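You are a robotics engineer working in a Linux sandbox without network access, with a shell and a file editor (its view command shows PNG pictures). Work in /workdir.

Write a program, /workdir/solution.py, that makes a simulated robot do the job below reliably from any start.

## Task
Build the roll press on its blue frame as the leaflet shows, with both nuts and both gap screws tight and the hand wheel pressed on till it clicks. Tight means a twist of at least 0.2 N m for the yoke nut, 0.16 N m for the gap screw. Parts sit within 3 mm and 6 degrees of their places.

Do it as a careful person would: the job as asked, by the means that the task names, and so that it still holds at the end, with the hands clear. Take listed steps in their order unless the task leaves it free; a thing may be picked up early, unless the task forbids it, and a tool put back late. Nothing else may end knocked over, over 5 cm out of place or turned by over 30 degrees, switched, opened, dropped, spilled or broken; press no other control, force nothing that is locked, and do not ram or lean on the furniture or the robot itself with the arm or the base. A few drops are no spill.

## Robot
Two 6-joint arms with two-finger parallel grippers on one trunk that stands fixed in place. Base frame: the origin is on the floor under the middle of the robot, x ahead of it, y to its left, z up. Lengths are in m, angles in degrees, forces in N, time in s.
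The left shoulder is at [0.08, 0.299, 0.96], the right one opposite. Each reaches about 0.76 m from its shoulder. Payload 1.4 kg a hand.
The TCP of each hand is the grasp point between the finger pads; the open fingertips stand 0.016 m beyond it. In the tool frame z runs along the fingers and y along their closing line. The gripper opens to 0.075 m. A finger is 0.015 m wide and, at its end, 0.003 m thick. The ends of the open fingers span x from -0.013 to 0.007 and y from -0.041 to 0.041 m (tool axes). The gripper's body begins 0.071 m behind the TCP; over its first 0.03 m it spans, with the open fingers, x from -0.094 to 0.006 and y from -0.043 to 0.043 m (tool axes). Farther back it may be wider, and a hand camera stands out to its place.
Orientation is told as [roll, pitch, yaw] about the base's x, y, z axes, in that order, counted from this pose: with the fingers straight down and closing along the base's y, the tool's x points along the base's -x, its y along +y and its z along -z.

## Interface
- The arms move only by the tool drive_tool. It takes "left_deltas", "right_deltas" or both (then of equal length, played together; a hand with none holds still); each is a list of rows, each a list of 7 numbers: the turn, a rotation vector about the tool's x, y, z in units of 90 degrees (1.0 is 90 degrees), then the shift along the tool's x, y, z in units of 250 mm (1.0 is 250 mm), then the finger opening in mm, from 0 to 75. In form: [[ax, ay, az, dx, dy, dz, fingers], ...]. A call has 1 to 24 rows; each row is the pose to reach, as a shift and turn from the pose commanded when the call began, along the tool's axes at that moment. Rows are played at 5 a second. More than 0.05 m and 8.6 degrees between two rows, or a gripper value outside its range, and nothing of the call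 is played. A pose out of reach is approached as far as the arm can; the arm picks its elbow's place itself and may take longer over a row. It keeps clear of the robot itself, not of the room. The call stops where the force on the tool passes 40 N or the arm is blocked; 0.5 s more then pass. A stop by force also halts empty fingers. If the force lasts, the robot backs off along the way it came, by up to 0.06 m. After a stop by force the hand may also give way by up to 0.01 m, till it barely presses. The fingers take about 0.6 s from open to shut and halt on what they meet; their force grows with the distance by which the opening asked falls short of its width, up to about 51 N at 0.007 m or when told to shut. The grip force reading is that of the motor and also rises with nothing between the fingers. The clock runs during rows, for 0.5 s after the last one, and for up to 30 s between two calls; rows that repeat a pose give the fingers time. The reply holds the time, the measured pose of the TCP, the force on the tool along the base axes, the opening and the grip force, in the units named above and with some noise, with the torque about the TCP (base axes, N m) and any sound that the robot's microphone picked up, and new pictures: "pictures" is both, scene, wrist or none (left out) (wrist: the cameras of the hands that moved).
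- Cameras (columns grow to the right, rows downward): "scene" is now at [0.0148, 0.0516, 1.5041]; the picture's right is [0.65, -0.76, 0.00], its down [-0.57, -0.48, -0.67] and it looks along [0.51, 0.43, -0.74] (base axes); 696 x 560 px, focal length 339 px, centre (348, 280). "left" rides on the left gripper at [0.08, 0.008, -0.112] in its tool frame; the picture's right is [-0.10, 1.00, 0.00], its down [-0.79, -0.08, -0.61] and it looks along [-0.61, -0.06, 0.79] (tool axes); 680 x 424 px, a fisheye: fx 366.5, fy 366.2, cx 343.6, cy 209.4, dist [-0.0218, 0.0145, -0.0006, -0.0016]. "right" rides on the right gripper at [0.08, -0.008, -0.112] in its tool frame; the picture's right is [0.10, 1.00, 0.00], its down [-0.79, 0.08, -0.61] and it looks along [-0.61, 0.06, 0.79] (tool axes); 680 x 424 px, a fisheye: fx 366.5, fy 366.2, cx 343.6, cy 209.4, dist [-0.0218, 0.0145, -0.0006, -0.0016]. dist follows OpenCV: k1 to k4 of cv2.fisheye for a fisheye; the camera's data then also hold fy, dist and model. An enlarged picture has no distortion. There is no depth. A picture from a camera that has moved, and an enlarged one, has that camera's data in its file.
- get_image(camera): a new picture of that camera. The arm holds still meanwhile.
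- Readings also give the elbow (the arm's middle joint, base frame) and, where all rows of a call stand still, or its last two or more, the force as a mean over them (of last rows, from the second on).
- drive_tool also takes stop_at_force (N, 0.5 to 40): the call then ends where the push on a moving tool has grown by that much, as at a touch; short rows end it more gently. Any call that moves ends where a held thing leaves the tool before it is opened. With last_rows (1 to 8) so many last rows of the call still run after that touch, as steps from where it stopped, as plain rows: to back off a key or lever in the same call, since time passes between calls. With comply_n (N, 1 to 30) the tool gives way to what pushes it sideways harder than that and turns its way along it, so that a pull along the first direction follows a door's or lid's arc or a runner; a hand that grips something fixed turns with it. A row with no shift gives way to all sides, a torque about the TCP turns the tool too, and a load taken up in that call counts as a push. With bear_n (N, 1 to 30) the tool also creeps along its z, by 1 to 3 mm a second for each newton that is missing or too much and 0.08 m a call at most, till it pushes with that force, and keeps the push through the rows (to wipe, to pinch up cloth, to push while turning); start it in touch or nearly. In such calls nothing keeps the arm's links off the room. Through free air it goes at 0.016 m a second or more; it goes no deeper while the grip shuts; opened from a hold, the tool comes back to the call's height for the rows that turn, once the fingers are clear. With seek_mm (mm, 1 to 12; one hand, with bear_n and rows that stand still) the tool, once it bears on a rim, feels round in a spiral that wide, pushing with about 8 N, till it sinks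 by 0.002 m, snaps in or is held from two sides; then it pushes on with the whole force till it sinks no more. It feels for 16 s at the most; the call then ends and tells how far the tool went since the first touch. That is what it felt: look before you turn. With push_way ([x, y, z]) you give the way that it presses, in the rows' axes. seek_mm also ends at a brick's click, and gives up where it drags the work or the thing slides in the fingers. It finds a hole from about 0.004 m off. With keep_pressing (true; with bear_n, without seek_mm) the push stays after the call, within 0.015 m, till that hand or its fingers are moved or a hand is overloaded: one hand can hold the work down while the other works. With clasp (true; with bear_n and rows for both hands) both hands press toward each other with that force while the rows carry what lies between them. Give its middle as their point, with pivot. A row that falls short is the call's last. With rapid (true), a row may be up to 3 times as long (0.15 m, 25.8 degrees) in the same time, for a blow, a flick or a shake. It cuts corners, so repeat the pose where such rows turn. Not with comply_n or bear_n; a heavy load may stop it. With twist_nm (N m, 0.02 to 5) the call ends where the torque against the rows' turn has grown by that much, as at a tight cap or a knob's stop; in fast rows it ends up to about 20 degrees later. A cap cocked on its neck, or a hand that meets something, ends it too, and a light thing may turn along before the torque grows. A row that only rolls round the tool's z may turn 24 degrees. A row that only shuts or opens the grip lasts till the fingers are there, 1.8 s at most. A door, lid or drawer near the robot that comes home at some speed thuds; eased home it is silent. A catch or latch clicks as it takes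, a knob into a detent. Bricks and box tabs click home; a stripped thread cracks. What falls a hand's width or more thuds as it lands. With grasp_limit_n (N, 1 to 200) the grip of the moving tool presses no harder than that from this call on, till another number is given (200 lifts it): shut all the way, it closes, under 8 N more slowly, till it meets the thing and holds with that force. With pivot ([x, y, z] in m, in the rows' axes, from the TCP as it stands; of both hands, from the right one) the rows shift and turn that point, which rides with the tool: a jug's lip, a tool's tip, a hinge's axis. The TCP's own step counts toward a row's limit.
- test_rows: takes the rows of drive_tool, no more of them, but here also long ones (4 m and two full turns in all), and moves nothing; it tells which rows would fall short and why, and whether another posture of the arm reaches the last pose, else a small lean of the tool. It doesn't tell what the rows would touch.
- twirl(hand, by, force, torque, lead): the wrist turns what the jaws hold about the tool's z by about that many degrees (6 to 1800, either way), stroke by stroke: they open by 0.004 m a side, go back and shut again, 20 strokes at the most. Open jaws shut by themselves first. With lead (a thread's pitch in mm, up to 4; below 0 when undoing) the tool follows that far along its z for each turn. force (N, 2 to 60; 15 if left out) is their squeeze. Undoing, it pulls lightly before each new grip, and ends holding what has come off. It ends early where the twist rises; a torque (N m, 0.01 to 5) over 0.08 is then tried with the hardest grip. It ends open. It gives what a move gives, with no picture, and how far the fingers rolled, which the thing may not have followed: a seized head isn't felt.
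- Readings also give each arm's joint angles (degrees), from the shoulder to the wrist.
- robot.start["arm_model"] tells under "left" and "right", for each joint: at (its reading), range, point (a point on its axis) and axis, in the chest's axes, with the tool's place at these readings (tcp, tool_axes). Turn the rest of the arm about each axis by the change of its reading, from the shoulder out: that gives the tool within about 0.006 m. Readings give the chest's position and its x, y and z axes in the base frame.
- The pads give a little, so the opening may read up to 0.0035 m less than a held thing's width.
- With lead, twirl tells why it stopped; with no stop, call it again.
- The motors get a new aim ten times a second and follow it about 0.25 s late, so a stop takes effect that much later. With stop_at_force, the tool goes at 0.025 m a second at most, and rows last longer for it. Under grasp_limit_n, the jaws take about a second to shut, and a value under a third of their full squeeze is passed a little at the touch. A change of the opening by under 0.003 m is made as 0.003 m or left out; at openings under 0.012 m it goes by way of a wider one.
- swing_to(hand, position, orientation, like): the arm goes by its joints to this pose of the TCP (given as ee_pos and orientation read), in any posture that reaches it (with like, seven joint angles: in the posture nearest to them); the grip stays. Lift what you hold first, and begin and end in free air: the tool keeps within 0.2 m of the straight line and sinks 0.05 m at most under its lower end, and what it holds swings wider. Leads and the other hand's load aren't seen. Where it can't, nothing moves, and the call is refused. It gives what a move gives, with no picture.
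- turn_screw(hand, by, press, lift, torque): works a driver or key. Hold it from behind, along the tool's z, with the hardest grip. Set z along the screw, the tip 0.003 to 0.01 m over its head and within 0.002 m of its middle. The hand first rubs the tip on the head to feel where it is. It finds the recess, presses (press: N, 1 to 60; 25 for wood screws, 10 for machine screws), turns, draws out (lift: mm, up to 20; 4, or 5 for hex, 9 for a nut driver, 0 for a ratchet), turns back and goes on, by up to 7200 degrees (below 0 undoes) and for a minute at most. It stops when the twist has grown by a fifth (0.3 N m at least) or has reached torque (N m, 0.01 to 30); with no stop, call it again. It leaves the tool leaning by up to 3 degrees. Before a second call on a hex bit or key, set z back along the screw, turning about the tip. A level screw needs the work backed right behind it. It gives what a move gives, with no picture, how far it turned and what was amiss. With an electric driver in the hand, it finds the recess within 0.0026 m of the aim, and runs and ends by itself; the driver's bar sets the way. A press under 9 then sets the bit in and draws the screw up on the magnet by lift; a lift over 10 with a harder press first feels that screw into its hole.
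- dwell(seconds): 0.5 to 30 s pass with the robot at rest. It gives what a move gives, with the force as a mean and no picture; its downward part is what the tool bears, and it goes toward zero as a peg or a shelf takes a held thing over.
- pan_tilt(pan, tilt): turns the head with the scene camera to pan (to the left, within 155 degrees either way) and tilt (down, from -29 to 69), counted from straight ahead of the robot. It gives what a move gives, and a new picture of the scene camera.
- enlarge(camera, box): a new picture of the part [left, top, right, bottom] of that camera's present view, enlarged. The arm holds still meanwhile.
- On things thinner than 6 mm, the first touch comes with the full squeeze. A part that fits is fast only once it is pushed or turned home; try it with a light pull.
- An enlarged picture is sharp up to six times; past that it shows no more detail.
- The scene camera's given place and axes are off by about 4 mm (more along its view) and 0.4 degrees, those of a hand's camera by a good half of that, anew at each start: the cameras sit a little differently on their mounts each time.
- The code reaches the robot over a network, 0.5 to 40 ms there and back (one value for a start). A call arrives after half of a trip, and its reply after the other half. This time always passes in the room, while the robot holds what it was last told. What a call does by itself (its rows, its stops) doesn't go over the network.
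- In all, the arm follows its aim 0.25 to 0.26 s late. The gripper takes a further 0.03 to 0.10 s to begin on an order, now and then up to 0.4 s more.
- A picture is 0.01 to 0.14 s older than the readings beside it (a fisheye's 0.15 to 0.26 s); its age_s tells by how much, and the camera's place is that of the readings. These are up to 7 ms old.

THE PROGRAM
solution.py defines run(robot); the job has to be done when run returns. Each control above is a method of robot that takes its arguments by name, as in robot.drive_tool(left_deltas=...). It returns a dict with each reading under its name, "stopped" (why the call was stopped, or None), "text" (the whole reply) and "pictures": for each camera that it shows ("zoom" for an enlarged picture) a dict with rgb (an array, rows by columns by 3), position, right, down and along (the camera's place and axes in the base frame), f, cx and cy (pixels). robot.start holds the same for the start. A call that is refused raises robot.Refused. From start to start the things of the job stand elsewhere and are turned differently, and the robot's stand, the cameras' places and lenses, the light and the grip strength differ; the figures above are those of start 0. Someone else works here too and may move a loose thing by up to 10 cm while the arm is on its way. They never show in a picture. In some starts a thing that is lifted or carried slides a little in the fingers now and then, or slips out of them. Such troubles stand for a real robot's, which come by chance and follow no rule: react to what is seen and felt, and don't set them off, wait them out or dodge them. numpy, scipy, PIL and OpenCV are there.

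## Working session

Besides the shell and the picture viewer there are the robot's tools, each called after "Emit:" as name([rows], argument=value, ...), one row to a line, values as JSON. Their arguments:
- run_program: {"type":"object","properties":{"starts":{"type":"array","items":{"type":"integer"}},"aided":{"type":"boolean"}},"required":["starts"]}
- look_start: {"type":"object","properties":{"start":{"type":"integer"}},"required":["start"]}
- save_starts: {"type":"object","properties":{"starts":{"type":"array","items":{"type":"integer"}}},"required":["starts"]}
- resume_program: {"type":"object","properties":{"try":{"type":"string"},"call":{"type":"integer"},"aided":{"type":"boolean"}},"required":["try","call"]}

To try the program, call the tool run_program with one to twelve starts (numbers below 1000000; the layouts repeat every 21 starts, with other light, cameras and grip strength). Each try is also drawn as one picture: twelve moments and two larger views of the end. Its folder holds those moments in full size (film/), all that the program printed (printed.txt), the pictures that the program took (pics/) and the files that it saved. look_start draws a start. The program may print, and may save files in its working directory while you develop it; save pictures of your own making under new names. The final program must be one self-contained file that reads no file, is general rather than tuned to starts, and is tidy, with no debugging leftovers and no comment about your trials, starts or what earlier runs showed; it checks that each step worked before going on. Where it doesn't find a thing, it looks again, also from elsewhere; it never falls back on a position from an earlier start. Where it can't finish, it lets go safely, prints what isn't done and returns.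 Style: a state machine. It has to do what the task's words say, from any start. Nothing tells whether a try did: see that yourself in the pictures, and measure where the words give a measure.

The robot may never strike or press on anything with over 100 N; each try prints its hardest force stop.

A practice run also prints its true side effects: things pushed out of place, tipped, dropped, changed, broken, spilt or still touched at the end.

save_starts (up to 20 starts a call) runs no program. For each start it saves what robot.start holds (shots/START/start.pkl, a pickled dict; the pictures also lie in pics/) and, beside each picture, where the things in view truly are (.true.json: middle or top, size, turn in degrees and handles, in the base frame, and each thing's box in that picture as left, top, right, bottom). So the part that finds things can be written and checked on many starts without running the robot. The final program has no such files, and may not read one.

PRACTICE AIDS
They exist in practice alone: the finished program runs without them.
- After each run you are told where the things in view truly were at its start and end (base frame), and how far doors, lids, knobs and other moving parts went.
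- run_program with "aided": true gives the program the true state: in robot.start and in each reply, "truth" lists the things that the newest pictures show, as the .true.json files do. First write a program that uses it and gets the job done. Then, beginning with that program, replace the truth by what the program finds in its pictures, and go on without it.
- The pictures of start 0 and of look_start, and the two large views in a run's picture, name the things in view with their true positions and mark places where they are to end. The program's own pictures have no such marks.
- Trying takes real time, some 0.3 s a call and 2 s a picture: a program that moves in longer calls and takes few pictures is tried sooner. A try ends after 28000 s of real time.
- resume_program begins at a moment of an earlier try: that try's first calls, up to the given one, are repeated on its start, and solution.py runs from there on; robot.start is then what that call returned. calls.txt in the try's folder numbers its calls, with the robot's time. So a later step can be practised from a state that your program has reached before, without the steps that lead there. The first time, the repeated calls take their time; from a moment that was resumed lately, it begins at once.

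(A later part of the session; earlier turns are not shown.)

```bash
cd /workdir && cat src/j_job.py
```

```text
# ---------------------------------------------------------------- the job

PARKED = np.array([0, 10, 95, 60, 90, 0]) * DEG
AXLES = {"nut": EZ, "screw": EZ, "lower roll": EY, "upper roll": EY, "wheel": EY}  # what a round part may spin about
LOBES = {"screw": 12, "wheel": 14}


def own_turn(kind, R):
    """The turn nearest to R that leaves a part of this kind in its place."""
    if kind in AXLES:
        u = np.roll(AXLES[kind], 1)
        v = np.cross(AXLES[kind], u)
        return pose(R=rot(AXLES[kind] * np.arctan2(v @ R @ u - u @ R @ v, u @ R @ u + v @ R @ v)))
    return max(likenesses(kind), key=lambda turn: np.trace(turn[:3, :3].T @ R))


def tolerance(across, along, turn, line):
    """Weights for a miss: so much across a line, so much along it, and so much of a turn count as 1."""
    weights = np.zeros((6, 6))
    weights[:3, :3] = (np.eye(3) - np.outer(line, line)) / across + np.outer(line, line) / along
    weights[3:, 3:] = np.eye(3) / turn
    return weights


def carried_over(T, doubt):
    """A pose's covariance, given in some axes, in the axes of T as seen from those."""
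    R = T[:3, :3].T
    A = np.block([[R, -R @ skew(T[:3, 3])], [np.zeros((3, 3)), R]])
    return A @ doubt @ A.T


class Job:
    """A state machine: each state is a method that returns the next one."""

    def __init__(self, robot):
        self.robot = robot
        self.arms = [Arm(robot, hand) for hand in SIDE]
        self.seats = press_seats()
        self.pan = robot.start["head pan, tilt"][0]
        self.bench = self.wide = self.plan = self.held = self.busy = self.winding = self.height = None
        self.setbacks = 0

    def run(self, state):
        while state:
            checkpoint(self, state)  # DEV
            try:
                state = state()
            except Trouble as trouble:
                note("TROUBLE", repr(trouble))  # DEV
                self.setbacks += 1
                state = self.recover if self.setbacks < 3 and self.plan and (isinstance(trouble, Slipped) or 'not seen' in str(trouble) or 'grip' in str(trouble)) else None

    # ---- getting to know the bench

    def parked(self, arm):
        return PARKED + np.eye(6)[0] * (-SIDE[arm.hand] * self.pan - 80) * DEG

    def begin(self):
        for arm in self.arms:
            arm.swing(self.parked(arm))
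        for turn in (0, 45, -45, 90, -90):
            self.wide = View(self.robot.pan_tilt(pan=float(np.clip(self.pan + turn, -150, 150)), tilt=54)["pictures"]["scene"])
            frame = find_frame(self.robot, self.wide)
            if frame is not None:
                break
        else:
            raise Trouble("the blue frame is not to be seen")
        self.bench = Bench(inv(turned(frame, self.wide.told[:3, 3], np.cross(frame[:3, 2], EZ))))
        self.wide.T = inv(frame) @ self.wide.told
        for arm in self.arms:
            arm.stand(self.bench.base)
        note("frame", frame[:3, 3], heading(frame) / DEG)  # DEV
        return self.survey

    def blockers(self, without=None, arm=None):
        things = [(shape, T, 0.5 * MM) for shape, T in self.bench.visible(without)]
        if arm is not None:
            things.append((hand_shape(arm.hand, arm.width, False), arm.tool(), 1.5 * MM))
        return things

    def survey(self):
        size = np.diff(BENCH_AREA, axis=0)[0] / (2, 4)
        middles = [np.r_[BENCH_AREA[0] + size * (i + 0.5, j + 0.5), 0] for i in range(2) for j in range(4)]
        views = [enlarged(self.robot, self.wide, around(middle, size / 2 + 0.02, (0, 0.04))) for middle in middles]
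        self.bench.parts = []
        for kind, fit in detect(list(filter(None, views)), list(LOOKS), self.blockers()):
            note("found", kind, fit.T[:3, 3], round(heading(fit.T) / DEG), round(fit.merit, 2))  # DEV
            if kind == "lower roll":
                view = enlarged(self.robot, self.wide, around(fit.T[:3, 3], 0.12, (-0.02, 0.02)))
                fit = fit_pose(SHAPES[kind], fit.T, spread((3, 3, 1), (0.5, 0.5, 3)), [view], [(RACK, footing(fit.T), 0)])
                kind = roll_kind(view, fit.T, self.blockers())
            if sum(p.kind == kind for p in self.bench.parts) < sum(s.kind == kind for s in self.seats):
                self.bench.add(Part(kind, fit.T))
        return self.choose if self.plan else self.calibrate

    def recover(self):
        arm = self.plan.arm
        note("RECOVER", arm.tool()[:3, 3] / MM, "from", self.plan.part.T[:3, 3] / MM, "seat", self.plan.seat.T[:3, 3] / MM, arm.width / MM)  # DEV
        arm.weight, self.held = 0.0, None
        arm.opening = self.plan.grip.wide
        self.park()
        snap(self, None, self.plan.part.T[:3, 3], 0.12)  # DEV
        return self.survey

    def calibrate(self):
        """Each arm that reaches the frame looks at it from three sides."""
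        useful = []
        for arm in self.arms:
            toward = -apply(arm.base, shoulder(arm.hand))
            bearing = np.arctan2(toward[1], toward[0])
            poses = []
            for least, turn, distance, z in ((5, 0, 0.38, 0.06), (5, 35, 0.32, 0.06), (5, -35, 0.32, 0.06), (40, 0, 0.3, 0.08)):
                choices = [viewpoint(arm, z * EZ, (least + more) * DEG, bearing + turn * DEG, distance) for more in range(0, 31, 5)]
                poses += [T for T in choices if arm.solve(T)[1] > 10 * DEG][:1]
            if len(poses) < 3:
                continue
            for k, T in enumerate(poses):
                self.travel(arm, T)
                search = (0.08, 0.03, 0.02, 0.02)[k]
                view = arm.look(around(np.zeros(3), 0.1 + search, (0, 0.12)))
                fit = arm.locate(view, FRAME, np.eye(4), np.zeros((6, 6)), self.blockers(arm=arm)[-1:], search)
                if fit.share < 0.4:
                    raise Trouble("a hand camera does not find the frame")
            useful.append(arm)
        note('calibrated', [(a.hand, a.state[BASE] / MM, a.state[OFFSETS] / DEG) for a in useful])  # DEV
        self.arms = useful
        return self.choose

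    # ---- moving about

    def travel(self, arm, goal):
        """Take an arm, with what it holds, to a tool pose or to joint angles; the other arm makes room first."""
        if self.busy not in (None, arm):
            self.park()
        self.busy = arm
        if not arm.aim_known:
            arm.swing(arm.q)
        bodies = [(hand_shape(arm.hand, max(arm.opening, arm.width)), np.eye(4))]
        if self.held is not None:
            bodies.append((self.plan.part.shape, arm.eye() @ self.held))
        arm.follow(passage(arm, arm.solve(goal)[0] if goal.ndim == 2 else goal, bodies, self.bench.solids()))

    def park(self):
        if self.busy is not None:
            self.travel(self.busy, self.parked(self.busy))
            self.busy = None

    # ---- taking a part

    def choose(self):
        if not self.seats:
            return self.finish
        seat = self.seats[0]
        parts = [p for p in self.bench.parts if p.kind == seat.kind]
        if not parts:
            raise Trouble(f"no {seat.kind} is to be seen")
        self.plan = best_plan(self.arms, parts, seat, self.bench.solids)
        if self.plan is None:
            raise Trouble(f"no way to bring the {seat.name}")
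        note("plan", seat.name, self.plan.arm.hand, round(self.plan.cost, 1), self.plan.take[:3, 3], self.plan.give[:3, 2], self.plan.release)  # DEV
        return self.pick

    def sight_part(self, arm, part, search):
        """Fit a loose part in a new picture of the hand camera."""
        view = arm.look(around(apply(part.T, part.shape.middle), 0.8 * part.shape.size + search, (-0.02, 0.02)))
        doubt = np.linalg.inv(spread((3, 3, 0.7 if part.kind in STANDS else 0.2), (0.2, 10 if part.kind == "wheel" else 0.2, 3)))
        fit = arm.locate(view, part.shape, part.T, doubt, self.blockers(part, arm), search)
        note("part", part.kind, round(fit.share, 2), pose_step(part.T, fit.T) / UNITS)  # DEV
        if fit.share > 0.3:
            part.T = resting_pose(part.kind, fit.T)
        return fit.share > 0.3

    def pick(self):
        plan = self.plan
        arm, part = plan.arm, plan.part
        hover = hover_over(part.kind) * EZ
        arm.opening = plan.grip.wide
        self.travel(arm, shifted(part.T @ plan.take, hover))
        if not self.sight_part(arm, part, 15 * MM):
            raise Trouble("part not seen")
        above = shifted(part.T @ plan.take, hover)
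        if norm((above - arm.tool())[:2, 3]) > 4 * MM:
            arm.go(above)
        arm.go(part.T @ plan.take)
        self.sight_part(arm, part, 3 * MM)
        T = part.T @ plan.take
        arm.settle(T, T[:3, 3], tolerance(1.5 * MM, 1.5 * MM, 2 * DEG, EZ), 4)
        arm.grip(0)
        note("width", arm.width / MM, plan.grip.width / MM)  # DEV
        if abs(arm.width + 0.5 * MM - plan.grip.width) > 3 * MM:
            raise Trouble("grip failed")
        off = pose_step(part.T @ plan.take, arm.tool()) * (1, 0, 1, 0, 1, 0)
        self.held = inv(step_pose(plan.take, off) @ arm.eye())
        self.bench.parts.remove(part)
        arm.weight, arm.centre = WEIGHTS.get(part.kind, 0.5), apply(inv(plan.take), CENTRES.get(part.kind, part.shape.middle))
        arm.go(shifted(arm.tool(), hover))
        return self.carry

    # ---- putting it in

    def held_pose(self):
        return self.plan.arm.camera() @ self.held

    def tool_for(self, rise):
        """The tool's pose that brings the held part to its seat, so far short of it."""
        plan = self.plan
        grip = plan.arm.eye() @ self.held
        return plan.seat.at(rise) @ own_turn(plan.seat.kind, (plan.give @ grip)[:3, :3]) @ inv(grip)

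    def sight_press(self, arm, seat, part, search):
        """Fit the frame in a new picture, around the seat that is being filled; `part` is the pose of what fills it."""
        shape = SHAPES[seat.kind]
        view = arm.look(around(apply(seat.at(seat.entry), shape.middle), 0.07, (-0.07, 0.03)))
        yoked = all(s.kind != "yoke" for s in self.seats)
        others = [b for b in self.blockers(arm=arm)[1:] if not (yoked and b[0] is SHAPES["yoke"])] + [(shape, part, 2 * MM)]
        return arm.locate(view, YOKED if yoked else FRAME, np.eye(4), np.zeros((6, 6)), others, search), view

    def sight_frame(self, search):
        seat = self.plan.seat
        return self.sight_press(self.plan.arm, seat, seat.T if self.held is None else self.held_pose(), search)

    def sight_held(self, search):
        """Fit the held part in a close picture."""
        arm, shape = self.plan.arm, self.plan.part.shape
        view = arm.look(np.vstack([apply(shifted(self.held_pose(), 4 * MM * e), shape.cloud) for e in (EZ, -EZ, EY, -EY)]), 70)
        doubt = carried_over(arm.eye() @ self.held, np.linalg.inv(spread(2, (0.7, 2, 0.7))))
        fit = search_pose(shape, self.held_pose(), np.linalg.inv(doubt), view, self.blockers(arm=arm), search)
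        note("held", round(fit.share, 2), pose_step(self.held_pose(), fit.T) / UNITS)  # DEV
        if fit.share > 0.3:
            self.held = inv(view.T) @ fit.T

    def rise(self):
        seat = self.plan.seat
        return float((seat.T[:3, 3] - self.held_pose()[:3, 3]) @ seat.way)

    def offset(self):
        """Where the held part is, as a step from its seat."""
        T = self.held_pose()
        return pose_step(self.plan.seat.T, T @ inv(own_turn(self.plan.seat.kind, T[:3, :3])))

    def carry(self):
        arm, seat = self.plan.arm, self.plan.seat
        self.travel(arm, self.tool_for(approach_rise(seat)))
        note("weight", arm.force)  # DEV
        self.sight_frame(10 * MM)
        self.sight_held(5 * MM)
        T = self.tool_for(self.rise())
        arm.settle(T, seat.at(self.rise())[:3, 3], tolerance(1.5 * MM, 5 * MM, 2 * DEG, seat.way), 3)
        return self.insert

    def nodding(self):
        """How the held part moves with the shoulder joint, for each radian."""
        arm = self.plan.arm
        return arm.slopes(arm.angles(), self.held_pose()[:3, 3])[:3, 1]

    def nod(self, rise, **options):
        """Raise or lower the held part by the shoulder joint alone: friction holds the others where they are."""
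        arm = self.plan.arm
        arm.follow([arm.angles() + JOINT[1] * (self.rise() - rise) / (self.nodding() @ self.plan.seat.way)], **options)

    def align(self, shift):
        """Creep to where a nod leads the part into its guides, until a picture confirms the place."""
        arm, seat = self.plan.arm, self.plan.seat
        lever = {"yoke": 70, "lower roll": 40, "upper roll": 40}.get(seat.kind, 20)
        for _ in range(3):
            if self.rise() < seat.entry + 2 * MM:
                self.nod(seat.entry + STANDOFF)
            self.sight_frame(3 * MM)
            line = unit(self.nodding())
            start = shift - STANDOFF * line / (line @ seat.way)
            T, point = shifted(self.tool_for(seat.entry), start), seat.at(seat.entry)[:3, 3] + start
            if arm.settle(T, point, tolerance(0.7 * MM, 3 * MM, 0.7 / lever, line), 6) == 0:
                break

    def depth(self):
        """How far the held part is in its guides, allowing for the bending of the arm under its push."""
        arm, seat = self.plan.arm, self.plan.seat
        push = max(0.0, -(arm.force + arm.weight * EZ) @ seat.way)
        return seat.entry - self.rise() - push * (seat.way @ arm.slopes(arm.angles())[:3]) ** 2 @ (2 / RIGIDITY)

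    def dive(self):
        """Nod the part into its guides; tells whether it went in."""
        seat = self.plan.seat
        if seat.kind in THREADED:
            self.nod(seat.entry - 7 * MM, push=np.r_[2.5 * seat.way, 0, 0, 0], free=False)
            self.sight_frame(3 * MM)
            note("dive", self.offset() / UNITS, (seat.entry - self.rise()) / MM, self.plan.arm.force)  # DEV
            snap(self, self.plan.arm, r=0.03)  # DEV
            return self.rise() < seat.entry - 1.3 * MM
        for push in (0, 2.5, 5):
            self.nod(seat.entry - 7 * MM, push=np.r_[push * seat.way, 0, 0, 0], free=False)
            note("dive", self.offset() / UNITS, self.depth() / MM, self.plan.arm.force)  # DEV
            if self.depth() > 4 * MM:
                return True
        return False

    def insert(self):
        arm, seat = self.plan.arm, self.plan.seat
        arm.go(self.tool_for(seat.entry + STANDOFF + 2 * MM))
        across = unit(arm.tool()[:3, 1] * (1, 1, 0))
        for far, aside in np.array([(0, 0), (1.5, 0), (-1.5, 0), (0, 1), (0, -1), (3, 0), (-3, 0)]) * MM:
            self.align(far * np.cross(across, EZ) + aside * across)
            if self.dive():
                return self.start_thread if seat.kind in THREADED else self.lower
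        raise Trouble("does not go in")

    # ---- turning nuts and screws

    def start_thread(self):
        """The first stroke, made with the grip that brought the part."""
        plan = self.plan
        arm, seat, T = plan.arm, plan.seat, plan.arm.tool()
        low, high = sweep(arm, seat, plan.grip, self.bench.solids())
        turns = np.linspace(0, low - high, 2 + int((high - low) / (7 * DEG)))[1:]
        self.height = self.rise()
        arm.follow([arm.solve(turned(T, seat.T[:3, 3], turn * EZ))[0] for turn in turns], np.r_[3 * seat.way, 0, 0, 0], False)
        arm.weight, self.held = 0.0, None
        arm.grip(plan.grip.wide)
        arm.go(shifted(arm.tool(), 25 * MM * EZ))
        return self.reach_knob

    def sight_knob(self):
        """Measure how far the nut or screw still has to go."""
        arm, seat = self.winding.arm, self.winding.seat
        shape, T = SHAPES[seat.kind], seat.at(self.height)
        self.sight_press(arm, seat, T, 4 * MM)
        view = arm.look(around(T[:3, 3], 0.02, (-0.005, shape.high[2] + 0.005)), 70)
        fit = search_pose(shape, T, spread((0.7, 0.7, 2), (0.3, 0.3, 10)), view, self.blockers(arm=arm), 3 * MM)
        note("knob", round(fit.share, 2), pose_step(seat.T, fit.T) / UNITS)  # DEV
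        if fit.share > 0.3:
            self.height = max(0.0, fit.T[2, 3] - seat.T[2, 3])
        return fit.share > 0.3

    def reach_knob(self):
        seat = self.seats[0]
        w = self.winding = best_winding(self.arms, seat, self.bench.solids())
        note("winding", w.arm.hand, w.grip.T[:3, 2], w.low / DEG, w.high / DEG)  # DEV
        w.arm.opening = w.grip.wide
        self.travel(w.arm, w.tool(w.low, self.height + 25 * MM))
        self.sight_knob()
        w.arm.go(w.tool(w.low, self.height))
        return self.wind

    def twist(self):
        """The torque with which the hand turns the part."""
        arm = self.winding.arm
        return (arm.torque + np.cross((arm.tool() - self.winding.seat.T)[:3, 3], arm.force))[2]

    def wind(self):
        """Quick strokes with a light grip, which slides once the part is down."""
        w = self.winding
        arm = w.arm
        for _ in range(6):
            back, forth = (arm.leading(w.arc(*ends, self.height, 15 * DEG))[2] for ends in ((w.low, w.high), (w.high, w.low)))
            rest = arm.resting(arm.angles())
            aims = [rest, *back, back[-1], arm.resting(arm.solve(w.tool(w.high, self.height))[0]), *forth]
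            openings = [w.grip.width + 10 * MM] * (len(back) + 2) + [w.grip.width - 4.5 * MM] * (len(forth) + 1)
            arm.send(aims, openings=openings, rapid=True)
            self.height = max(0.0, self.height - PITCH * (w.high - w.low) / (2 * np.pi))
            T = w.seat.at(self.height) @ pose(R=rot(w.low * EZ))
            miss = apply(inv(T), apply(T @ w.grip.T @ inv(arm.tool()), (T @ w.grip.T)[:3, 3])) - w.grip.T[:3, 3]
            note("stroke", miss / MM, w.bias / MM, arm.force, round(self.twist(), 2), arm.width / MM)  # DEV
            w.bias = np.clip(w.bias + 0.5 * miss * (1, 0, 1), -8 * MM, 8 * MM)
            if self.twist() > 0.15 and self.height < 2 * MM:
                break
        twist = self.twist()
        arm.send([arm.resting(arm.angles())] * 3, openings=[w.grip.width + 10 * MM] * 3)
        self.sight_knob()
        return self.tighten if twist > 0.15 and self.height < 1.5 * MM else self.wind

    def tighten(self):
        """Small steps with the hardest grip, until the twist is well past the one asked for."""
        w = self.winding
        arm, seat = w.arm, w.seat
        w.bias = np.zeros(3)
        bearing = (w.low + w.high) / 2 + 20 * DEG
        arm.follow(w.arc(w.low, bearing, self.height, 8 * DEG)[1:])
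        self.sight_knob()
        T = w.tool(bearing, self.height)
        arm.settle(T, T[:3, 3], tolerance(1.5 * MM, 1 * MM, 2 * DEG, EZ), 4)
        arm.grip(0)
        route = np.array([arm.solve(turned(arm.tool(), seat.T[:3, 3], -turn * DEG * EZ))[0] for turn in range(0, 42, 2)])
        twists = [0.0]
        for aim in arm.leading(route)[2]:
            arm.send([aim] * 2)
            twists.append(self.twist())
            if min(twists[-2:]) > TIGHT[seat.kind] + 0.17:
                break
        note("twists", np.array(twists))  # DEV
        arm.send([arm.resting(arm.angles())] * 2)
        arm.grip(w.grip.width + 10 * MM)
        self.sight_knob()
        snap(self, arm, seat.T[:3, 3] + 0.02 * EZ, r=0.05)  # DEV
        arm.go(shifted(arm.tool(), 25 * MM * EZ))
        self.bench.press.append((SHAPES[seat.kind], seat.T))
        self.seats.remove(seat)
        return self.choose

    def lower(self):
        plan = self.plan
        arm = plan.arm
        arm.go(self.tool_for(plan.release - 1 * MM), stride=6 * MM, free=False)
        note("lowered", self.offset() / UNITS, plan.release / MM, arm.force)  # DEV
        return self.release

    def release(self):
        plan = self.plan
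        arm, seat = plan.arm, plan.seat
        T = self.tool_for(approach_rise(seat))
        arm.weight = 0.0
        arm.grip(plan.grip.loose)
        self.held = None
        arm.go(T)
        view = self.sight_frame(0)[1]
        fit = search_pose(plan.part.shape, seat.T, spread((1, 1, 3), 2), view, self.blockers(arm=arm), 5 * MM)
        note("check", seat.name, round(fit.share, 2), pose_step(seat.T, fit.T) / UNITS)  # DEV
        snap(self, None, seat.T[:3, 3], 0.07) if fit.share < 0.3 else None  # DEV
        self.bench.press.append((plan.part.shape, seat.T))
        self.seats.remove(seat)
        self.setbacks = 0
        return self.choose

    def finish(self):
        self.park()


WEIGHTS = {"lower roll": 6.7, "upper roll": 6.9, "lower half": 1.0, "upper half": 1.0, "double": 2.0, "yoke": 5.3}
CENTRES = {"lower roll": 9 * MM * EY, "upper roll": 6 * MM * EY}
STANDOFF = 5 * MM
PITCH = 1.25 * MM
TIGHT = {"nut": 0.2, "screw": 0.16}


def run(robot):
    if develop(robot):  # DEV
        return  # DEV
    job = Job(robot)
    job.run(job.begin)
```

```bash
cd /workdir && cat w/devlib.py w/build.py w/k.py w/n.sh w/dev.py w/x42.py
```

```text
# ---------------------------------------------------------------- development only
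import glob, io, os, pickle, time, traceback
UNITS = np.array([MM] * 3 + [DEG] * 3)
np.set_printoptions(precision=2, suppress=True, linewidth=200)
DEV = dict(n=0, pic=0, log=[], t=0.0, robot=None, stop=None)
def note(*a):
    with open("notes.txt", "a") as f:
        print(f"[{DEV['n']} {DEV['t']:.0f}s]", *[round(float(x), 3) if isinstance(x, (float, np.floating)) else x for x in a], file=f)
def trace(tag, arm, **k):
    DEV["log"].append(dict(tag=tag, n=DEV["n"], hand=arm.hand, q=arm.q.copy(), angles=arm.angles(), state=arm.state.copy(), wrench=np.r_[arm.force, arm.torque], weight=arm.weight, width=arm.width, **k))
    if tag == "settled": note("  settled", k["tries"], round(k["size"], 2), k["miss"] / UNITS)
    if tag == "locate": note("  locate", round(k["share"], 2), k["step"] / UNITS, "chi", round(k["chi"], 1))
def replay(shape, T, info, view, blockers, search, fit):
    name = [k for k, v in SHAPES.items() if v is shape] + ["frame" if shape in (FRAME, YOKED) else "other"]
    v = view.at(view.T); v.rgb = cv2.imencode(".jpg", view.rgb, [cv2.IMWRITE_JPEG_QUALITY, 96, cv2.IMWRITE_JPEG_SAMPLING_FACTOR, cv2.IMWRITE_JPEG_SAMPLING_FACTOR_444])[1]; v.cache = {}
    with open(f"k{DEV['n']:04d}_{name[0].replace(' ', '')}.pkl", "wb") as f: Saver(f).dump((shape, T, info, v, blockers, search, fit))
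def _names():
    d = {id(v): ("g", k) for k, v in globals().items() if isinstance(v, (type, Shape)) and getattr(v, "__module__", __name__) == __name__}
    d.update({id(v): ("s", k) for k, v in SHAPES.items()}); d.update({id(v): ("t", k) for k, v in STANDS.items()})
    d[id(DEV["robot"])] = ("r", 0); d.pop(id(None), None)
    return d
class Saver(pickle.Pickler):
    def persistent_id(s, o):
        if not hasattr(s, "names"): s.names = _names()
        if isinstance(o, dict) and "pictures" in o and "text" in o: return ("v", {k: v for k, v in o.items() if k != "pictures"})
        if isinstance(o, Shape) and hasattr(o, "key"): return ("h", o.key)
        return s.names.get(id(o))
class Loader(pickle.Unpickler):
    def persistent_load(s, p):
        return {"g": lambda k: globals()[k], "s": SHAPES.get, "t": STANDS.get, "r": lambda k: DEV["robot"], "v": lambda k: k, "h": lambda k: gripper_shape(*k)}[p[0]](p[1])
_gripper_shape = gripper_shape
def gripper_shape(*k):
    s = _gripper_shape(*k); s.key = k; return s
class Counting:
    def __init__(s, robot): s.r = robot; s.start = robot.start; s.Refused = robot.Refused
    def __getattr__(s, name):
        def call(**k):
            r = getattr(s.r, name)(**k); DEV["n"] += 1; DEV["t"] = r.get("t", DEV["t"])
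            for cam, p in r.get("pictures", {}).items():
                if name in ("enlarge", "get_image"): DEV["last"] = (DEV["n"], cam)
            if r.get("stopped"): note("STOPPED", name, r["stopped"])
            for line in r["text"].splitlines():
                if any(w in line.lower() for w in ("sound", "click", "thud", "crack", "heard", "short", "microphone")): note("TEXT", line[:200]); DEV["click"] = "click" in line or DEV.get("click")
            new = set(r) - DEV.setdefault("keys", set())
            if new and DEV["keys"]: note("KEYS", {k: str(r[k])[:80] for k in new})
            DEV["keys"] |= new
            return r
        return call
def checkpoint(job, state):
    name = state.__name__
    note("==", name, job.seats[0].name if job.seats else "")
    if job.wide is not None: job.wide.cache = {}
    wide = job.wide.rgb if job.wide is not None else None
    if job.wide is not None: job.wide.rgb = None
    lenses = [a.lens.rgb for a in job.arms]
    for a in job.arms: a.lens.rgb = None
    with open(f"c{DEV['n']:04d}_{name}.ck", "wb") as f: Saver(f).dump((job, name, DEV["n"]))
    if job.wide is not None: job.wide.rgb = wide
    pickle.dump(DEV["log"], open("log.pkl", "wb"))
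    if STOP and STOP(job, name): raise SystemExit
def develop(robot):
    DEV["robot"] = Counting(robot)
    try:
        if RESUME and robot.start["t"] > 0:
            job, name, DEV["n"] = Loader(open(RESUME, "rb")).load()
            fresh = Job(type("R", (), dict(start=pickle.load(open("/workdir/shots/1/start.pkl", "rb")))))
            for k, v in fresh.__dict__.items(): job.__dict__.setdefault(k, v)
            for a in job.arms:
                for k, v in fresh.arms[0].__dict__.items(): a.__dict__.setdefault(k, np.copy(v) if isinstance(v, np.ndarray) else v)
            if EXPERIMENT: EXPERIMENT(job)
            else: job.run(getattr(job, RESUME_STATE or name))
        else:
            job = Job(DEV["robot"]); job.run(job.begin)
    except SystemExit: pass
    except Exception:
        note(traceback.format_exc()); print(traceback.format_exc()[-600:])
    pickle.dump(DEV["log"], open("log.pkl", "wb"))
    return True
RESUME = RESUME_STATE = STOP = EXPERIMENT = None
def snap(job, arm=None, at=None, r=0.05, tag=""):
    """Save close pictures of a spot from the scene camera and the hand camera."""
    at = job.plan.seat.at(job.plan.seat.entry)[:3, 3] if at is None else np.asarray(at, float)
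    job.wide.rgb = np.zeros((560, 696, 3), np.uint8) if job.wide.rgb is None else job.wide.rgb
    v = enlarged(job.robot, job.wide, around(at, r, (-r, r)))
    if v is not None: cv2.imwrite(f"s{DEV['n']:04d}_scene{tag}.jpg", v.rgb[:, :, ::-1])
    if arm is not None:
        v = arm.look(around(at, 0.6 * r, (-0.6 * r, 0.6 * r)), 70); cv2.imwrite(f"s{DEV['n']:04d}_hand{tag}.jpg", v.rgb[::-1, ::-1, ::-1])
def brief(r):
    return " | ".join(l for l in r["text"].splitlines() if not l.startswith(("left_", "right_", "t:", "chest", "head ")))[:500]
"""build.py [final] | [key=value ...] [x=file]"""
import glob,sys,re
src='\n\n'.join(open(f).read().rstrip('\n')+'\n' for f in sorted(glob.glob('/workdir/src/*.py')))
if sys.argv[1:2]==['final']:
    src=''.join(l for l in src.splitlines(True) if not l.rstrip().endswith('# DEV'))
else:
    src+='\n\n'+open('/workdir/w/devlib.py').read()
    for a in sys.argv[1:]:
        k,v=a.split('=',1)
        if k=='x': src+='\n'+open(v).read()
        elif k=='resume':
            run,n=v.split(':'); f=sorted(glob.glob(f'/workdir/runs/{run}*/c{int(n):04d}_*.ck'),key=__import__('os').path.getmtime)[-1]; src+=f'\nRESUME={f!r}\n'; print(f)
        elif k=='state': src+=f'\nRESUME_STATE={v!r}\n'
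        elif k=='stop': src+=f'\nSTOP=lambda job,name: name=="choose" and job.seats and job.seats[0].name=={v!r}\n'
open('/workdir/solution.py','w').write(src)
compile(src,'solution.py','exec')
"""k.py cols scale RUN:n,n ...  -> draws kept fits (prior in red, fit in green)"""
exec(open('/workdir/w/dev.py').read())
cols,scale=int(sys.argv[1]),float(sys.argv[2]); ims=[]; names=[]
for a in sys.argv[3:]:
    run,ns=a.split(':')
    for n in ns.split(','):
        for f in sorted(glob.glob(f'/workdir/runs/{run}/k{int(n):04d}_*.pkl')):
            shape,T,info,v,bl,search,fit=loadkept(f)
            im=(255*(v.rgb/255)**.8).astype(np.uint8)[:,:,::-1].copy()
            for P,col in ((T,(0,0,255)),(fit.T,(0,255,0))):
                for q in seen_edges(shape,P,v,bl)[1]: cv2.circle(im,(int(q[0]*16),int(q[1]*16)),14,col,-1,cv2.LINE_AA,4)
            im=cv2.resize(im[::-1,::-1] if v.told[2,3]<1.4 else im,None,fx=scale*600/im.shape[0],fy=scale*600/im.shape[0],interpolation=cv2.INTER_AREA)
            cv2.putText(im,f"{run[-3:]} {os.path.basename(f)[1:-4]} {fit.share:.2f}",(3,14),0,.5,(0,255,255),1); ims.append(im)
h=max(i.shape[0] for i in ims); w=max(i.shape[1] for i in ims)
ims=[cv2.copyMakeBorder(i,0,h-i.shape[0],0,w-i.shape[1],0) for i in ims]; ims+=[ims[0]*0]*(-len(ims)%cols)
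cv2.imwrite('/workdir/w/m1.png',np.vstack([np.hstack(ims[i:i+cols]) for i in range(0,len(ims),cols)]))
#!/bin/bash
# n.sh RUN regex [width]
for d in /workdir/runs/$1*; do echo "## ${d##*/}"; grep -E "$2" $d/notes.txt | sed -E 's/ +/ /g; s/\[ /[/g; s/ \]/]/g' | cut -c1-${3:-140}; done
import glob,os,pickle,json,sys
for _f in sorted(glob.glob('/workdir/src/*.py'))+['/workdir/w/devlib.py']: exec(compile(open(_f).read(),_f,'exec'))
def note(*a): print(*[round(float(x), 3) if isinstance(x, (float, np.floating)) else x for x in a])
def replay(*a): pass
np.set_printoptions(precision=2,suppress=True,linewidth=170)
sys.path.insert(0,'/workdir/w')
from mont import mont
def loadpic(f):
    f=f[:-4] if f.endswith('.png') else f
    p=pickle.load(open(f+'.pkl','rb')) if os.path.exists(f+'.pkl') else json.load(open(f+'.json'))
    p['rgb']=cv2.imread(f+'.png')[:,:,::-1].copy(); return p
def loadkept(f):
    a=list(Loader(open(f,'rb')).load()); a[3].rgb=cv2.imdecode(a[3].rgb,1); return a
def loadck(f): return Loader(open(f,'rb')).load()[0]
def draw(view,items,flip=False,scale=1,crop=None,pad=25):
    im=cv2.resize(view.rgb[:,:,::-1],None,fx=scale,fy=scale,interpolation=cv2.INTER_CUBIC).copy(); allu=[]
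    for sh,T in items:
        P,_,_,col,cont,_=sh.outline(apply(inv(T),view.T[:3,3]))
        u=(view.project(apply(T,P))+.5)*scale-.5; allu.append(u)
        for q,c in zip(u,cont):
            if np.abs(q).max()<5000: cv2.circle(im,(int(q[0]*16),int(q[1]*16)),10,(0,255,0) if c else (255,0,255),-1,cv2.LINE_AA,4)
    if crop:
        u=allu[-1]; a=np.maximum(u.min(0)-pad,0).astype(int); b=(u.max(0)+pad).astype(int); im=im[a[1]:b[1],a[0]:b[0]]
    return im[::-1,::-1].copy() if flip else im
def drawres(v,shape,T,bl,scale=2,reach=5,flip=True):
    im=cv2.resize((255*(v.rgb/255)**.75).astype(np.uint8)[:,:,::-1],None,fx=scale,fy=scale,interpolation=cv2.INTER_CUBIC).copy()
    P,uv,nr,col,con,idx=seen_edges(shape,T,v,bl); off,w=nearest_edges(v,uv,nr,col,con,reach)
    for u,n,o,k,c in zip((uv+.5)*scale-.5,nr,off,w,con):
        a=tuple((u*16).astype(int)); b=tuple(((u+n*o*scale*4)*16).astype(int))
        if k>.05: cv2.line(im,a,b,(0,0,255),1,cv2.LINE_AA,4)
        cv2.circle(im,a,20,((0,255,0) if c else (255,0,255)) if k>.05 else (255,255,0),-1,cv2.LINE_AA,4)
    return im[::-1,::-1].copy() if flip else im
def wheel_insert(self):
    arm, seat = self.plan.arm, self.plan.seat
    arm.go(self.tool_for(seat.entry + 4 * MM))
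    for k in range(2):
        self.sight_frame(3 * MM); self.sight_held(2*MM)
        T = self.tool_for(seat.entry + 3 * MM)
        arm.settle(T, apply(seat.at(seat.entry + 3 * MM), (0, HUB_END * MM, 0)), tolerance(0.7 * MM, 2 * MM, 1.5 * DEG, EY), 6)
    snap(self, arm, (0, -0.1, 0.084), 0.05)
    note("at", self.offset() / UNITS, arm.force)
    arm.go(self.tool_for(seat.entry - 5 * MM), stride=3 * MM, push=np.r_[2 * EY, 0, 0, 0], free=False)
    self.sight_frame(3 * MM)
    note("dive", self.offset() / UNITS, arm.force)
    snap(self, arm, (0, -0.1, 0.084), 0.05)
    checkpoint(self, self.lower)
    if self.rise() > seat.entry - 2 * MM: return None
    for push in (3, 6, 9, 12, 16, 20, 25, 30):
        T = self.tool_for(max(0, self.rise() - 10 * MM))
        route = np.vstack([arm.angles(), arm.line(T, 5 * MM)])
        F = push * EY
        M = np.cross((self.held_pose() - arm.tool())[:3, 3], F)
        aims = arm.leading(route, np.r_[F, M])[2]
        arm.send([*aims, aims[-1], aims[-1], aims[-1]])
        note("push", push, self.offset() / UNITS, arm.force, arm.torque, arm.width / MM)
        if DEV.get("click"): break
    arm.send([arm.resting(arm.angles())] * 3)
    self.sight_frame(3 * MM); self.sight_held(3 * MM)
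    note("end", self.offset() / UNITS, arm.force)
    snap(self, arm, (0, -0.1, 0.084), 0.05)
    arm.weight = 0; arm.grip(self.plan.grip.wide); self.held = None
    arm.go(shifted(arm.tool(), -40 * MM * arm.tool()[:3, 2]))
    snap(self, arm, (0, -0.1, 0.084), 0.05)
    return self.finish
_insert = Job.insert
def insert(self):
    return wheel_insert(self) if self.plan.seat.kind == "wheel" else _insert(self)
Job.insert = insert
def EXPERIMENT(job):
    job.seats.pop(0)
    job.run(job.choose)
```

```bash
cd /workdir && export OMP_NUM_THREADS=1 && python3 w/k.py 4 0.62 035_start104:70,78 035_start106:93,95,101 035_start110:306,309,318; ls runs/035_start104 | grep -E "^k00(6|7|8)" | tr '\n' ' '; echo; ls runs/035_start106 | grep -E "^k0(08|09|10)" | tr '\n' ' '; echo;  ls runs/035_start110 | grep -E "^k0(29|30|31)" | tr '\n' ' '
```

```text
k0062_frame.pkl k0062_lowerhalf.pkl k0067_lowerhalf.pkl k0070_lowerhalf.pkl k0077_frame.pkl k0078_lowerhalf.pkl k0082_frame.pkl k0084_frame.pkl k0089_frame.pkl 
k0080_frame.pkl k0083_frame.pkl k0088_frame.pkl k0088_lowerhalf.pkl k0093_lowerroll.pkl k0095_lowerroll.pkl k0100_frame.pkl k0101_lowerroll.pkl k0105_frame.pkl 
k0293_frame.pkl k0296_frame.pkl k0301_frame.pkl k0301_upperhalf.pkl k0306_yoke.pkl k0309_yoke.pkl k0317_frame.pkl k0318_yoke.pkl 
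```

View /workdir/w/m1.png

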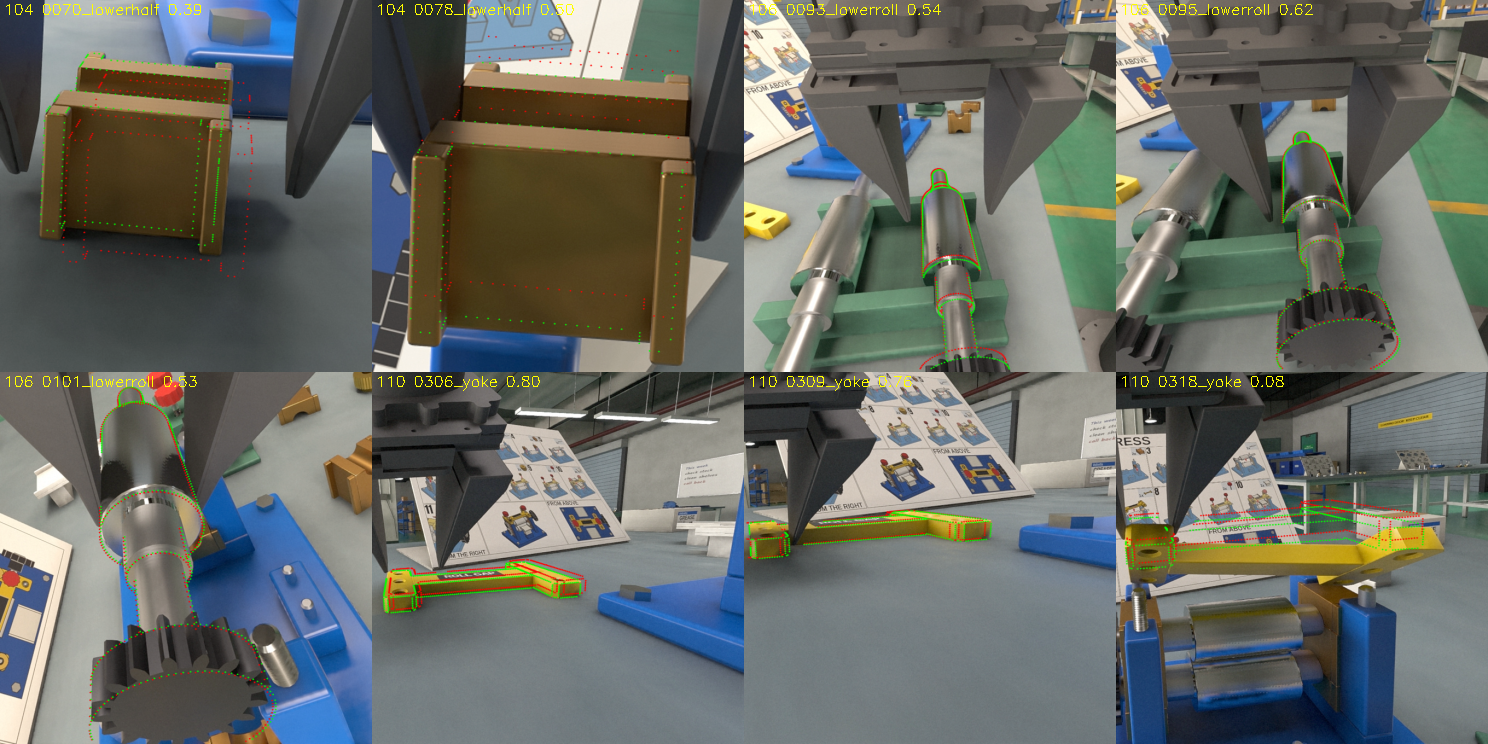

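```bash
cd /workdir && grep -vE "KEYS|TEXT" runs/035_start104/notes.txt | sed -n '/plan right lower half/,$p' | sed -E 's/ +/ /g; s/\[ /[/g; s/ \]/]/g' | cut -c1-130 | head -34; echo; grep -vE "KEYS|TEXT" runs/035_start106/notes.txt | sed -n '/plan lower roll/,$p' | sed -E 's/ +/ /g; s/\[ /[/g; s/ \]/]/g' | cut -c1-130 | head -40; grep calibrated runs/035_start104/notes.txt | cut -c1-300
```

```text
[62 112s] plan right lower half right 1.6 [-0.01 0. 0.02] [0.64 0. -0.77] 0.007
[62 112s] == pick right lower half
[67 130s] locate 0.92 [2.85 0.6 1.32 0.04 -0.03 -0.79] chi 1.0
[67 130s] part lower half 0.92 [1.32 0.49 0.02 0.02 -0.02 -0.76]
[70 134s] locate 0.39 [5.74 4.3 1.83 0.08 -0.2 -0.32] chi 8.8
[70 134s] part lower half 0.39 [3.51 3.29 0.29 0.07 -0.15 -0.3]
[73 138s] settled 3 0.98 [0.92 0.3 0.47 -0.54 1.12 -0.54]
[74 139s] width 24.8 25.0
[75 141s] == carry right lower half
[76 145s] weight [0.1 -0.4 -1.6]
[77 145s] locate 0.81 [-1.39 1.44 -0.74 -0.08 -0.07 0.05] chi 1.5
[78 145s] held 0.5 [-0.89 0.2 -3.12 -0.58 -0.49 0.1]
[80 148s] settled 2 0.63 [-0.19 -0.07 0.69 -0.54 -1.02 -0.34]
[80 148s] == insert right lower half
[82 149s] locate 0.87 [0.39 -0.63 -0.31 -0.03 -0.03 -0.09] chi 0.9
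[83 151s] settled 1 0.68 [0.31 0.32 1.3 -0.73 -0.29 -0.3]
[84 151s] locate 0.82 [0.08 -0.03 -0.25 -0.01 -0.01 -0.04] chi 0.6
[84 151s] settled 0 0.66 [0.32 0.29 1.13 -0.74 -0.29 -0.32]
[85 153s] dive [0.35 0.03 72.34 0.52 0.65 0.33] 2.064 [0.2 -1. -1.8]
[86 154s] dive [0.36 0.18 71.85 0.56 0.64 0.37] 1.898 [-1.2 -0.6 -0.]
[87 155s] dive [0.48 0.24 71.85 0.56 0.64 0.35] 2.025 [-0.4 -0.4 -0.2]
[89 157s] locate 0.85 [0.15 0.15 0.11 -0.01 -0.01 -0.04] chi 0.6
[91 159s] settled 2 0.6 [-0.2 -0.06 0.36 -0.69 0.21 -0.53]
[92 159s] locate 0.86 [0.09 -0.1 0.07 -0.01 -0.01 -0.03] chi 0.3
[92 159s] settled 0 0.67 [-0.2 -0.16 0.41 -0.69 0.2 -0.54]
[93 161s] dive [1.44 0.04 71.77 0.37 0.41 0.55] 2.308 [-1. -0.3 -0.5]
[94 162s] dive [1.44 -0.01 71.76 0.36 0.41 0.53] 1.793 [0.2 0.1 0.3]
[95 163s] dive [1.64 -0.09 71.77 0.35 0.37 0.48] 2.238 [-0.2 0.7 -0.4]
[97 164s] locate 0.86 [0.03 -0.1 0.03 -0.02 -0.01 -0.04] chi 0.2
[103 172s] settled 6 1.64 [-0.98 -0.43 0.16 -0.82 -0.36 -0.59]
[104 172s] locate 0.88 [-0.18 0.16 -0.3 -0.02 0.01 -0.01] chi 0.7
[110 179s] settled 6 1.2 [-0.78 -0.12 -0.16 -0.97 -0.43 -0.23]
[111 179s] locate 0.84 [-0.31 0.16 -0.36 -0.03 0.03 -0.02] chi 1.7
[117 186s] settled 6 1.32 [-0.92 -0.35 -1.04 -1.16 -0.44 -0.13]

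[88 158s] plan lower roll left 0.7 [-0. 0.01 0.] [0.4 -0.34 -0.85] 0.0
[88 158s] == pick lower roll
[93 174s] locate 0.54 [-0.5 3.34 0.48 -0.01 0.01 -0.09] chi 0.9
[93 174s] part lower roll 0.54 [-0.46 2.33 0.14 0.01 0. -0.13]
[95 177s] locate 0.62 [-0.6 0.86 0.64 0.18 0.01 -0.29] chi 0.6
[95 177s] part lower roll 0.62 [-0.44 0.61 0.25 0.09 0. -0.29]
[96 178s] settled 1 0.59 [0.03 -0.67 0.45 -0.39 -0.19 -0.15]
[97 180s] width 33.7 32.8
[98 182s] == carry lower roll
[99 187s] weight [-3.39 1.92 -9.1]
[100 187s] locate 0.4 [-1.71 1.74 -0.42 0.07 0.14 0.2] chi 1.9
[101 187s] held 0.53 [-0.53 0.39 0.58 0.22 0. -0.17]
[103 190s] settled 2 0.59 [0.31 -0.77 0.95 -0.13 -0.1 -0.06]
[103 190s] == insert lower roll
[105 193s] locate 0.82 [-0.34 -2.06 -0.13 -0.15 -0.11 -0.15] chi 2.1
[111 201s] settled 6 1.22 [0.38 -0.84 0.53 0.33 -0.13 0.16]
[112 201s] locate 0.76 [-0.3 -0.88 -0.11 -0.09 -0.04 -0.08] chi 3.7
[118 208s] settled 6 3.29 [2.81 -0.63 3.25 0.66 -0.71 0.45]
[120 209s] locate 0.76 [-0.74 -1.19 0.01 -0.07 0. -0.12] chi 4.1
[126 217s] settled 6 2.72 [-0.73 -1.75 0.36 0.19 -0.16 0.13]
[127 218s] dive [0.99 1.56 8.05 -0.05 -0. -0.07] -3.263 [-3.59 1.82 -3.5]
[128 219s] dive [1.01 1.37 7.82 -0.07 -0. -0.08] -3.169 [-4.89 2.13 -3.3]
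[129 220s] dive [0.75 1.41 6.31 -0.08 0. 0.05] -1.997 [-4.68 3.23 -2.8]
[131 222s] locate 0.77 [0.57 0.03 -0.01 -0.08 -0.03 0.03] chi 0.9
[137 229s] settled 6 2.32 [-0.74 -1.31 -0.67 0.36 -0.63 0.31]
[138 229s] locate 0.43 [-0.81 -1.02 -0.09 -0.01 0.03 -0.05] chi 4.6
[144 237s] settled 6 2.44 [0.05 -1.29 -0.79 0.7 -1.09 0.5]
[145 237s] locate 0.44 [-0.84 -1.12 0.01 0. 0.02 -0.06] chi 6.3
[151 245s] settled 6 3.51 [2.11 -2.18 3.09 0.03 -1. 0.32]
[152 246s] dive [-0.97 0.35 7.07 0.09 0. -0.27] -1.785 [-0.09 0.9 -4.2]
[153 247s] dive [-0.8 0.32 6.41 0.06 -0. -0.21] -2.63 [-0.39 0.9 -2.]
[154 248s] dive [-0.55 0.19 6.17 0.06 -0. -0.2] -1.705 [-2.19 2.11 -3.]
[156 250s] locate 0.76 [-0.51 -1.45 0.13 -0.08 -0.04 -0.23] chi 1.5
[156 250s] settled 0 0.96 [0.15 -0.51 1.6 -0. -0.57 0.05]
[157 252s] dive [0.24 1.73 6.18 0.16 -0. 0.03] -1.439 [-2.79 1.72 -3.4]
[158 253s] dive [0.43 1.66 5.97 0.15 0. 0.12] -1.368 [-4.78 4.13 -3.2]
[159 254s] dive [0.22 1.62 5.76 0.08 0. 0.19] -0.744 [-2.59 2.61 -3.8]
[161 255s] locate 0.79 [-0.02 -0.09 0.02 -0.06 -0.02 -0.04] chi 0.2
[167 264s] settled 6 1.37 [-0.23 -0.76 -1.08 0.29 -0.18 0.15]
[168 264s] locate 0.64 [-0.81 -1.07 0.09 -0.02 -0.01 -0.13] chi 6.8
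[34 66s] calibrated [('left', array([ 0.24, -0.98,  4.77]), array([-0.1 ,  0.3 ,  0.05,  1.23, -0.31, -1.09])), ('right', array([-6.24,  1.47,  6.93]), array([-0.19,  0.28,  0.13, -0.35,  0.74,  1.76]))]
```

```bash
cd /workdir && export OMP_NUM_THREADS=1 && python3 w/k.py 3 0.7 035_start104:67 035_start106:100,105; ls runs/035_start106 runs/035_start106/film | tr '\n' ' ' | cut -c1-1500
```

```text
runs/035_start106: c0000_begin.ck c0004_survey.ck c0014_calibrate.ck c0034_choose.ck c0034_pick.ck c0045_carry.ck c0049_insert.ck c0056_lower.ck c0057_release.ck c0060_choose.ck c0060_pick.ck c0074_carry.ck c0078_insert.ck c0084_lower.ck c0085_release.ck c0088_choose.ck c0088_pick.ck c0098_carry.ck c0103_insert.ck calls.txt film film.png k0017_frame.pkl k0019_frame.pkl k0021_frame.pkl k0023_frame.pkl k0028_frame.pkl k0030_frame.pkl k0032_frame.pkl k0034_frame.pkl k0039_lowerhalf.pkl k0042_lowerhalf.pkl k0047_frame.pkl k0048_lowerhalf.pkl k0051_frame.pkl k0054_frame.pkl k0060_frame.pkl k0060_lowerhalf.pkl k0065_lowerhalf.pkl k0068_lowerhalf.pkl k0076_frame.pkl k0077_lowerhalf.pkl k0080_frame.pkl k0083_frame.pkl k0088_frame.pkl k0088_lowerhalf.pkl k0093_lowerroll.pkl k0095_lowerroll.pkl k0100_frame.pkl k0101_lowerroll.pkl k0105_frame.pkl k0112_frame.pkl k0120_frame.pkl k0131_frame.pkl k0138_frame.pkl k0145_frame.pkl k0156_frame.pkl k0161_frame.pkl k0168_frame.pkl k0175_frame.pkl k0186_frame.pkl k0193_frame.pkl k0200_frame.pkl k0211_frame.pkl k0218_frame.pkl k0226_frame.pkl k0237_frame.pkl k0242_frame.pkl k0244_frame.pkl log.pkl notes.txt pics printed.txt solution.py  runs/035_start106/film: 00_0s.png 01_29s.png 02_58s.png 03_82s.png 04_99s.png 05_122s.png 06_155s.png 07_187s.png 08_220s.png 09_259s.png 10_321s.png 11_361s.png 
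```

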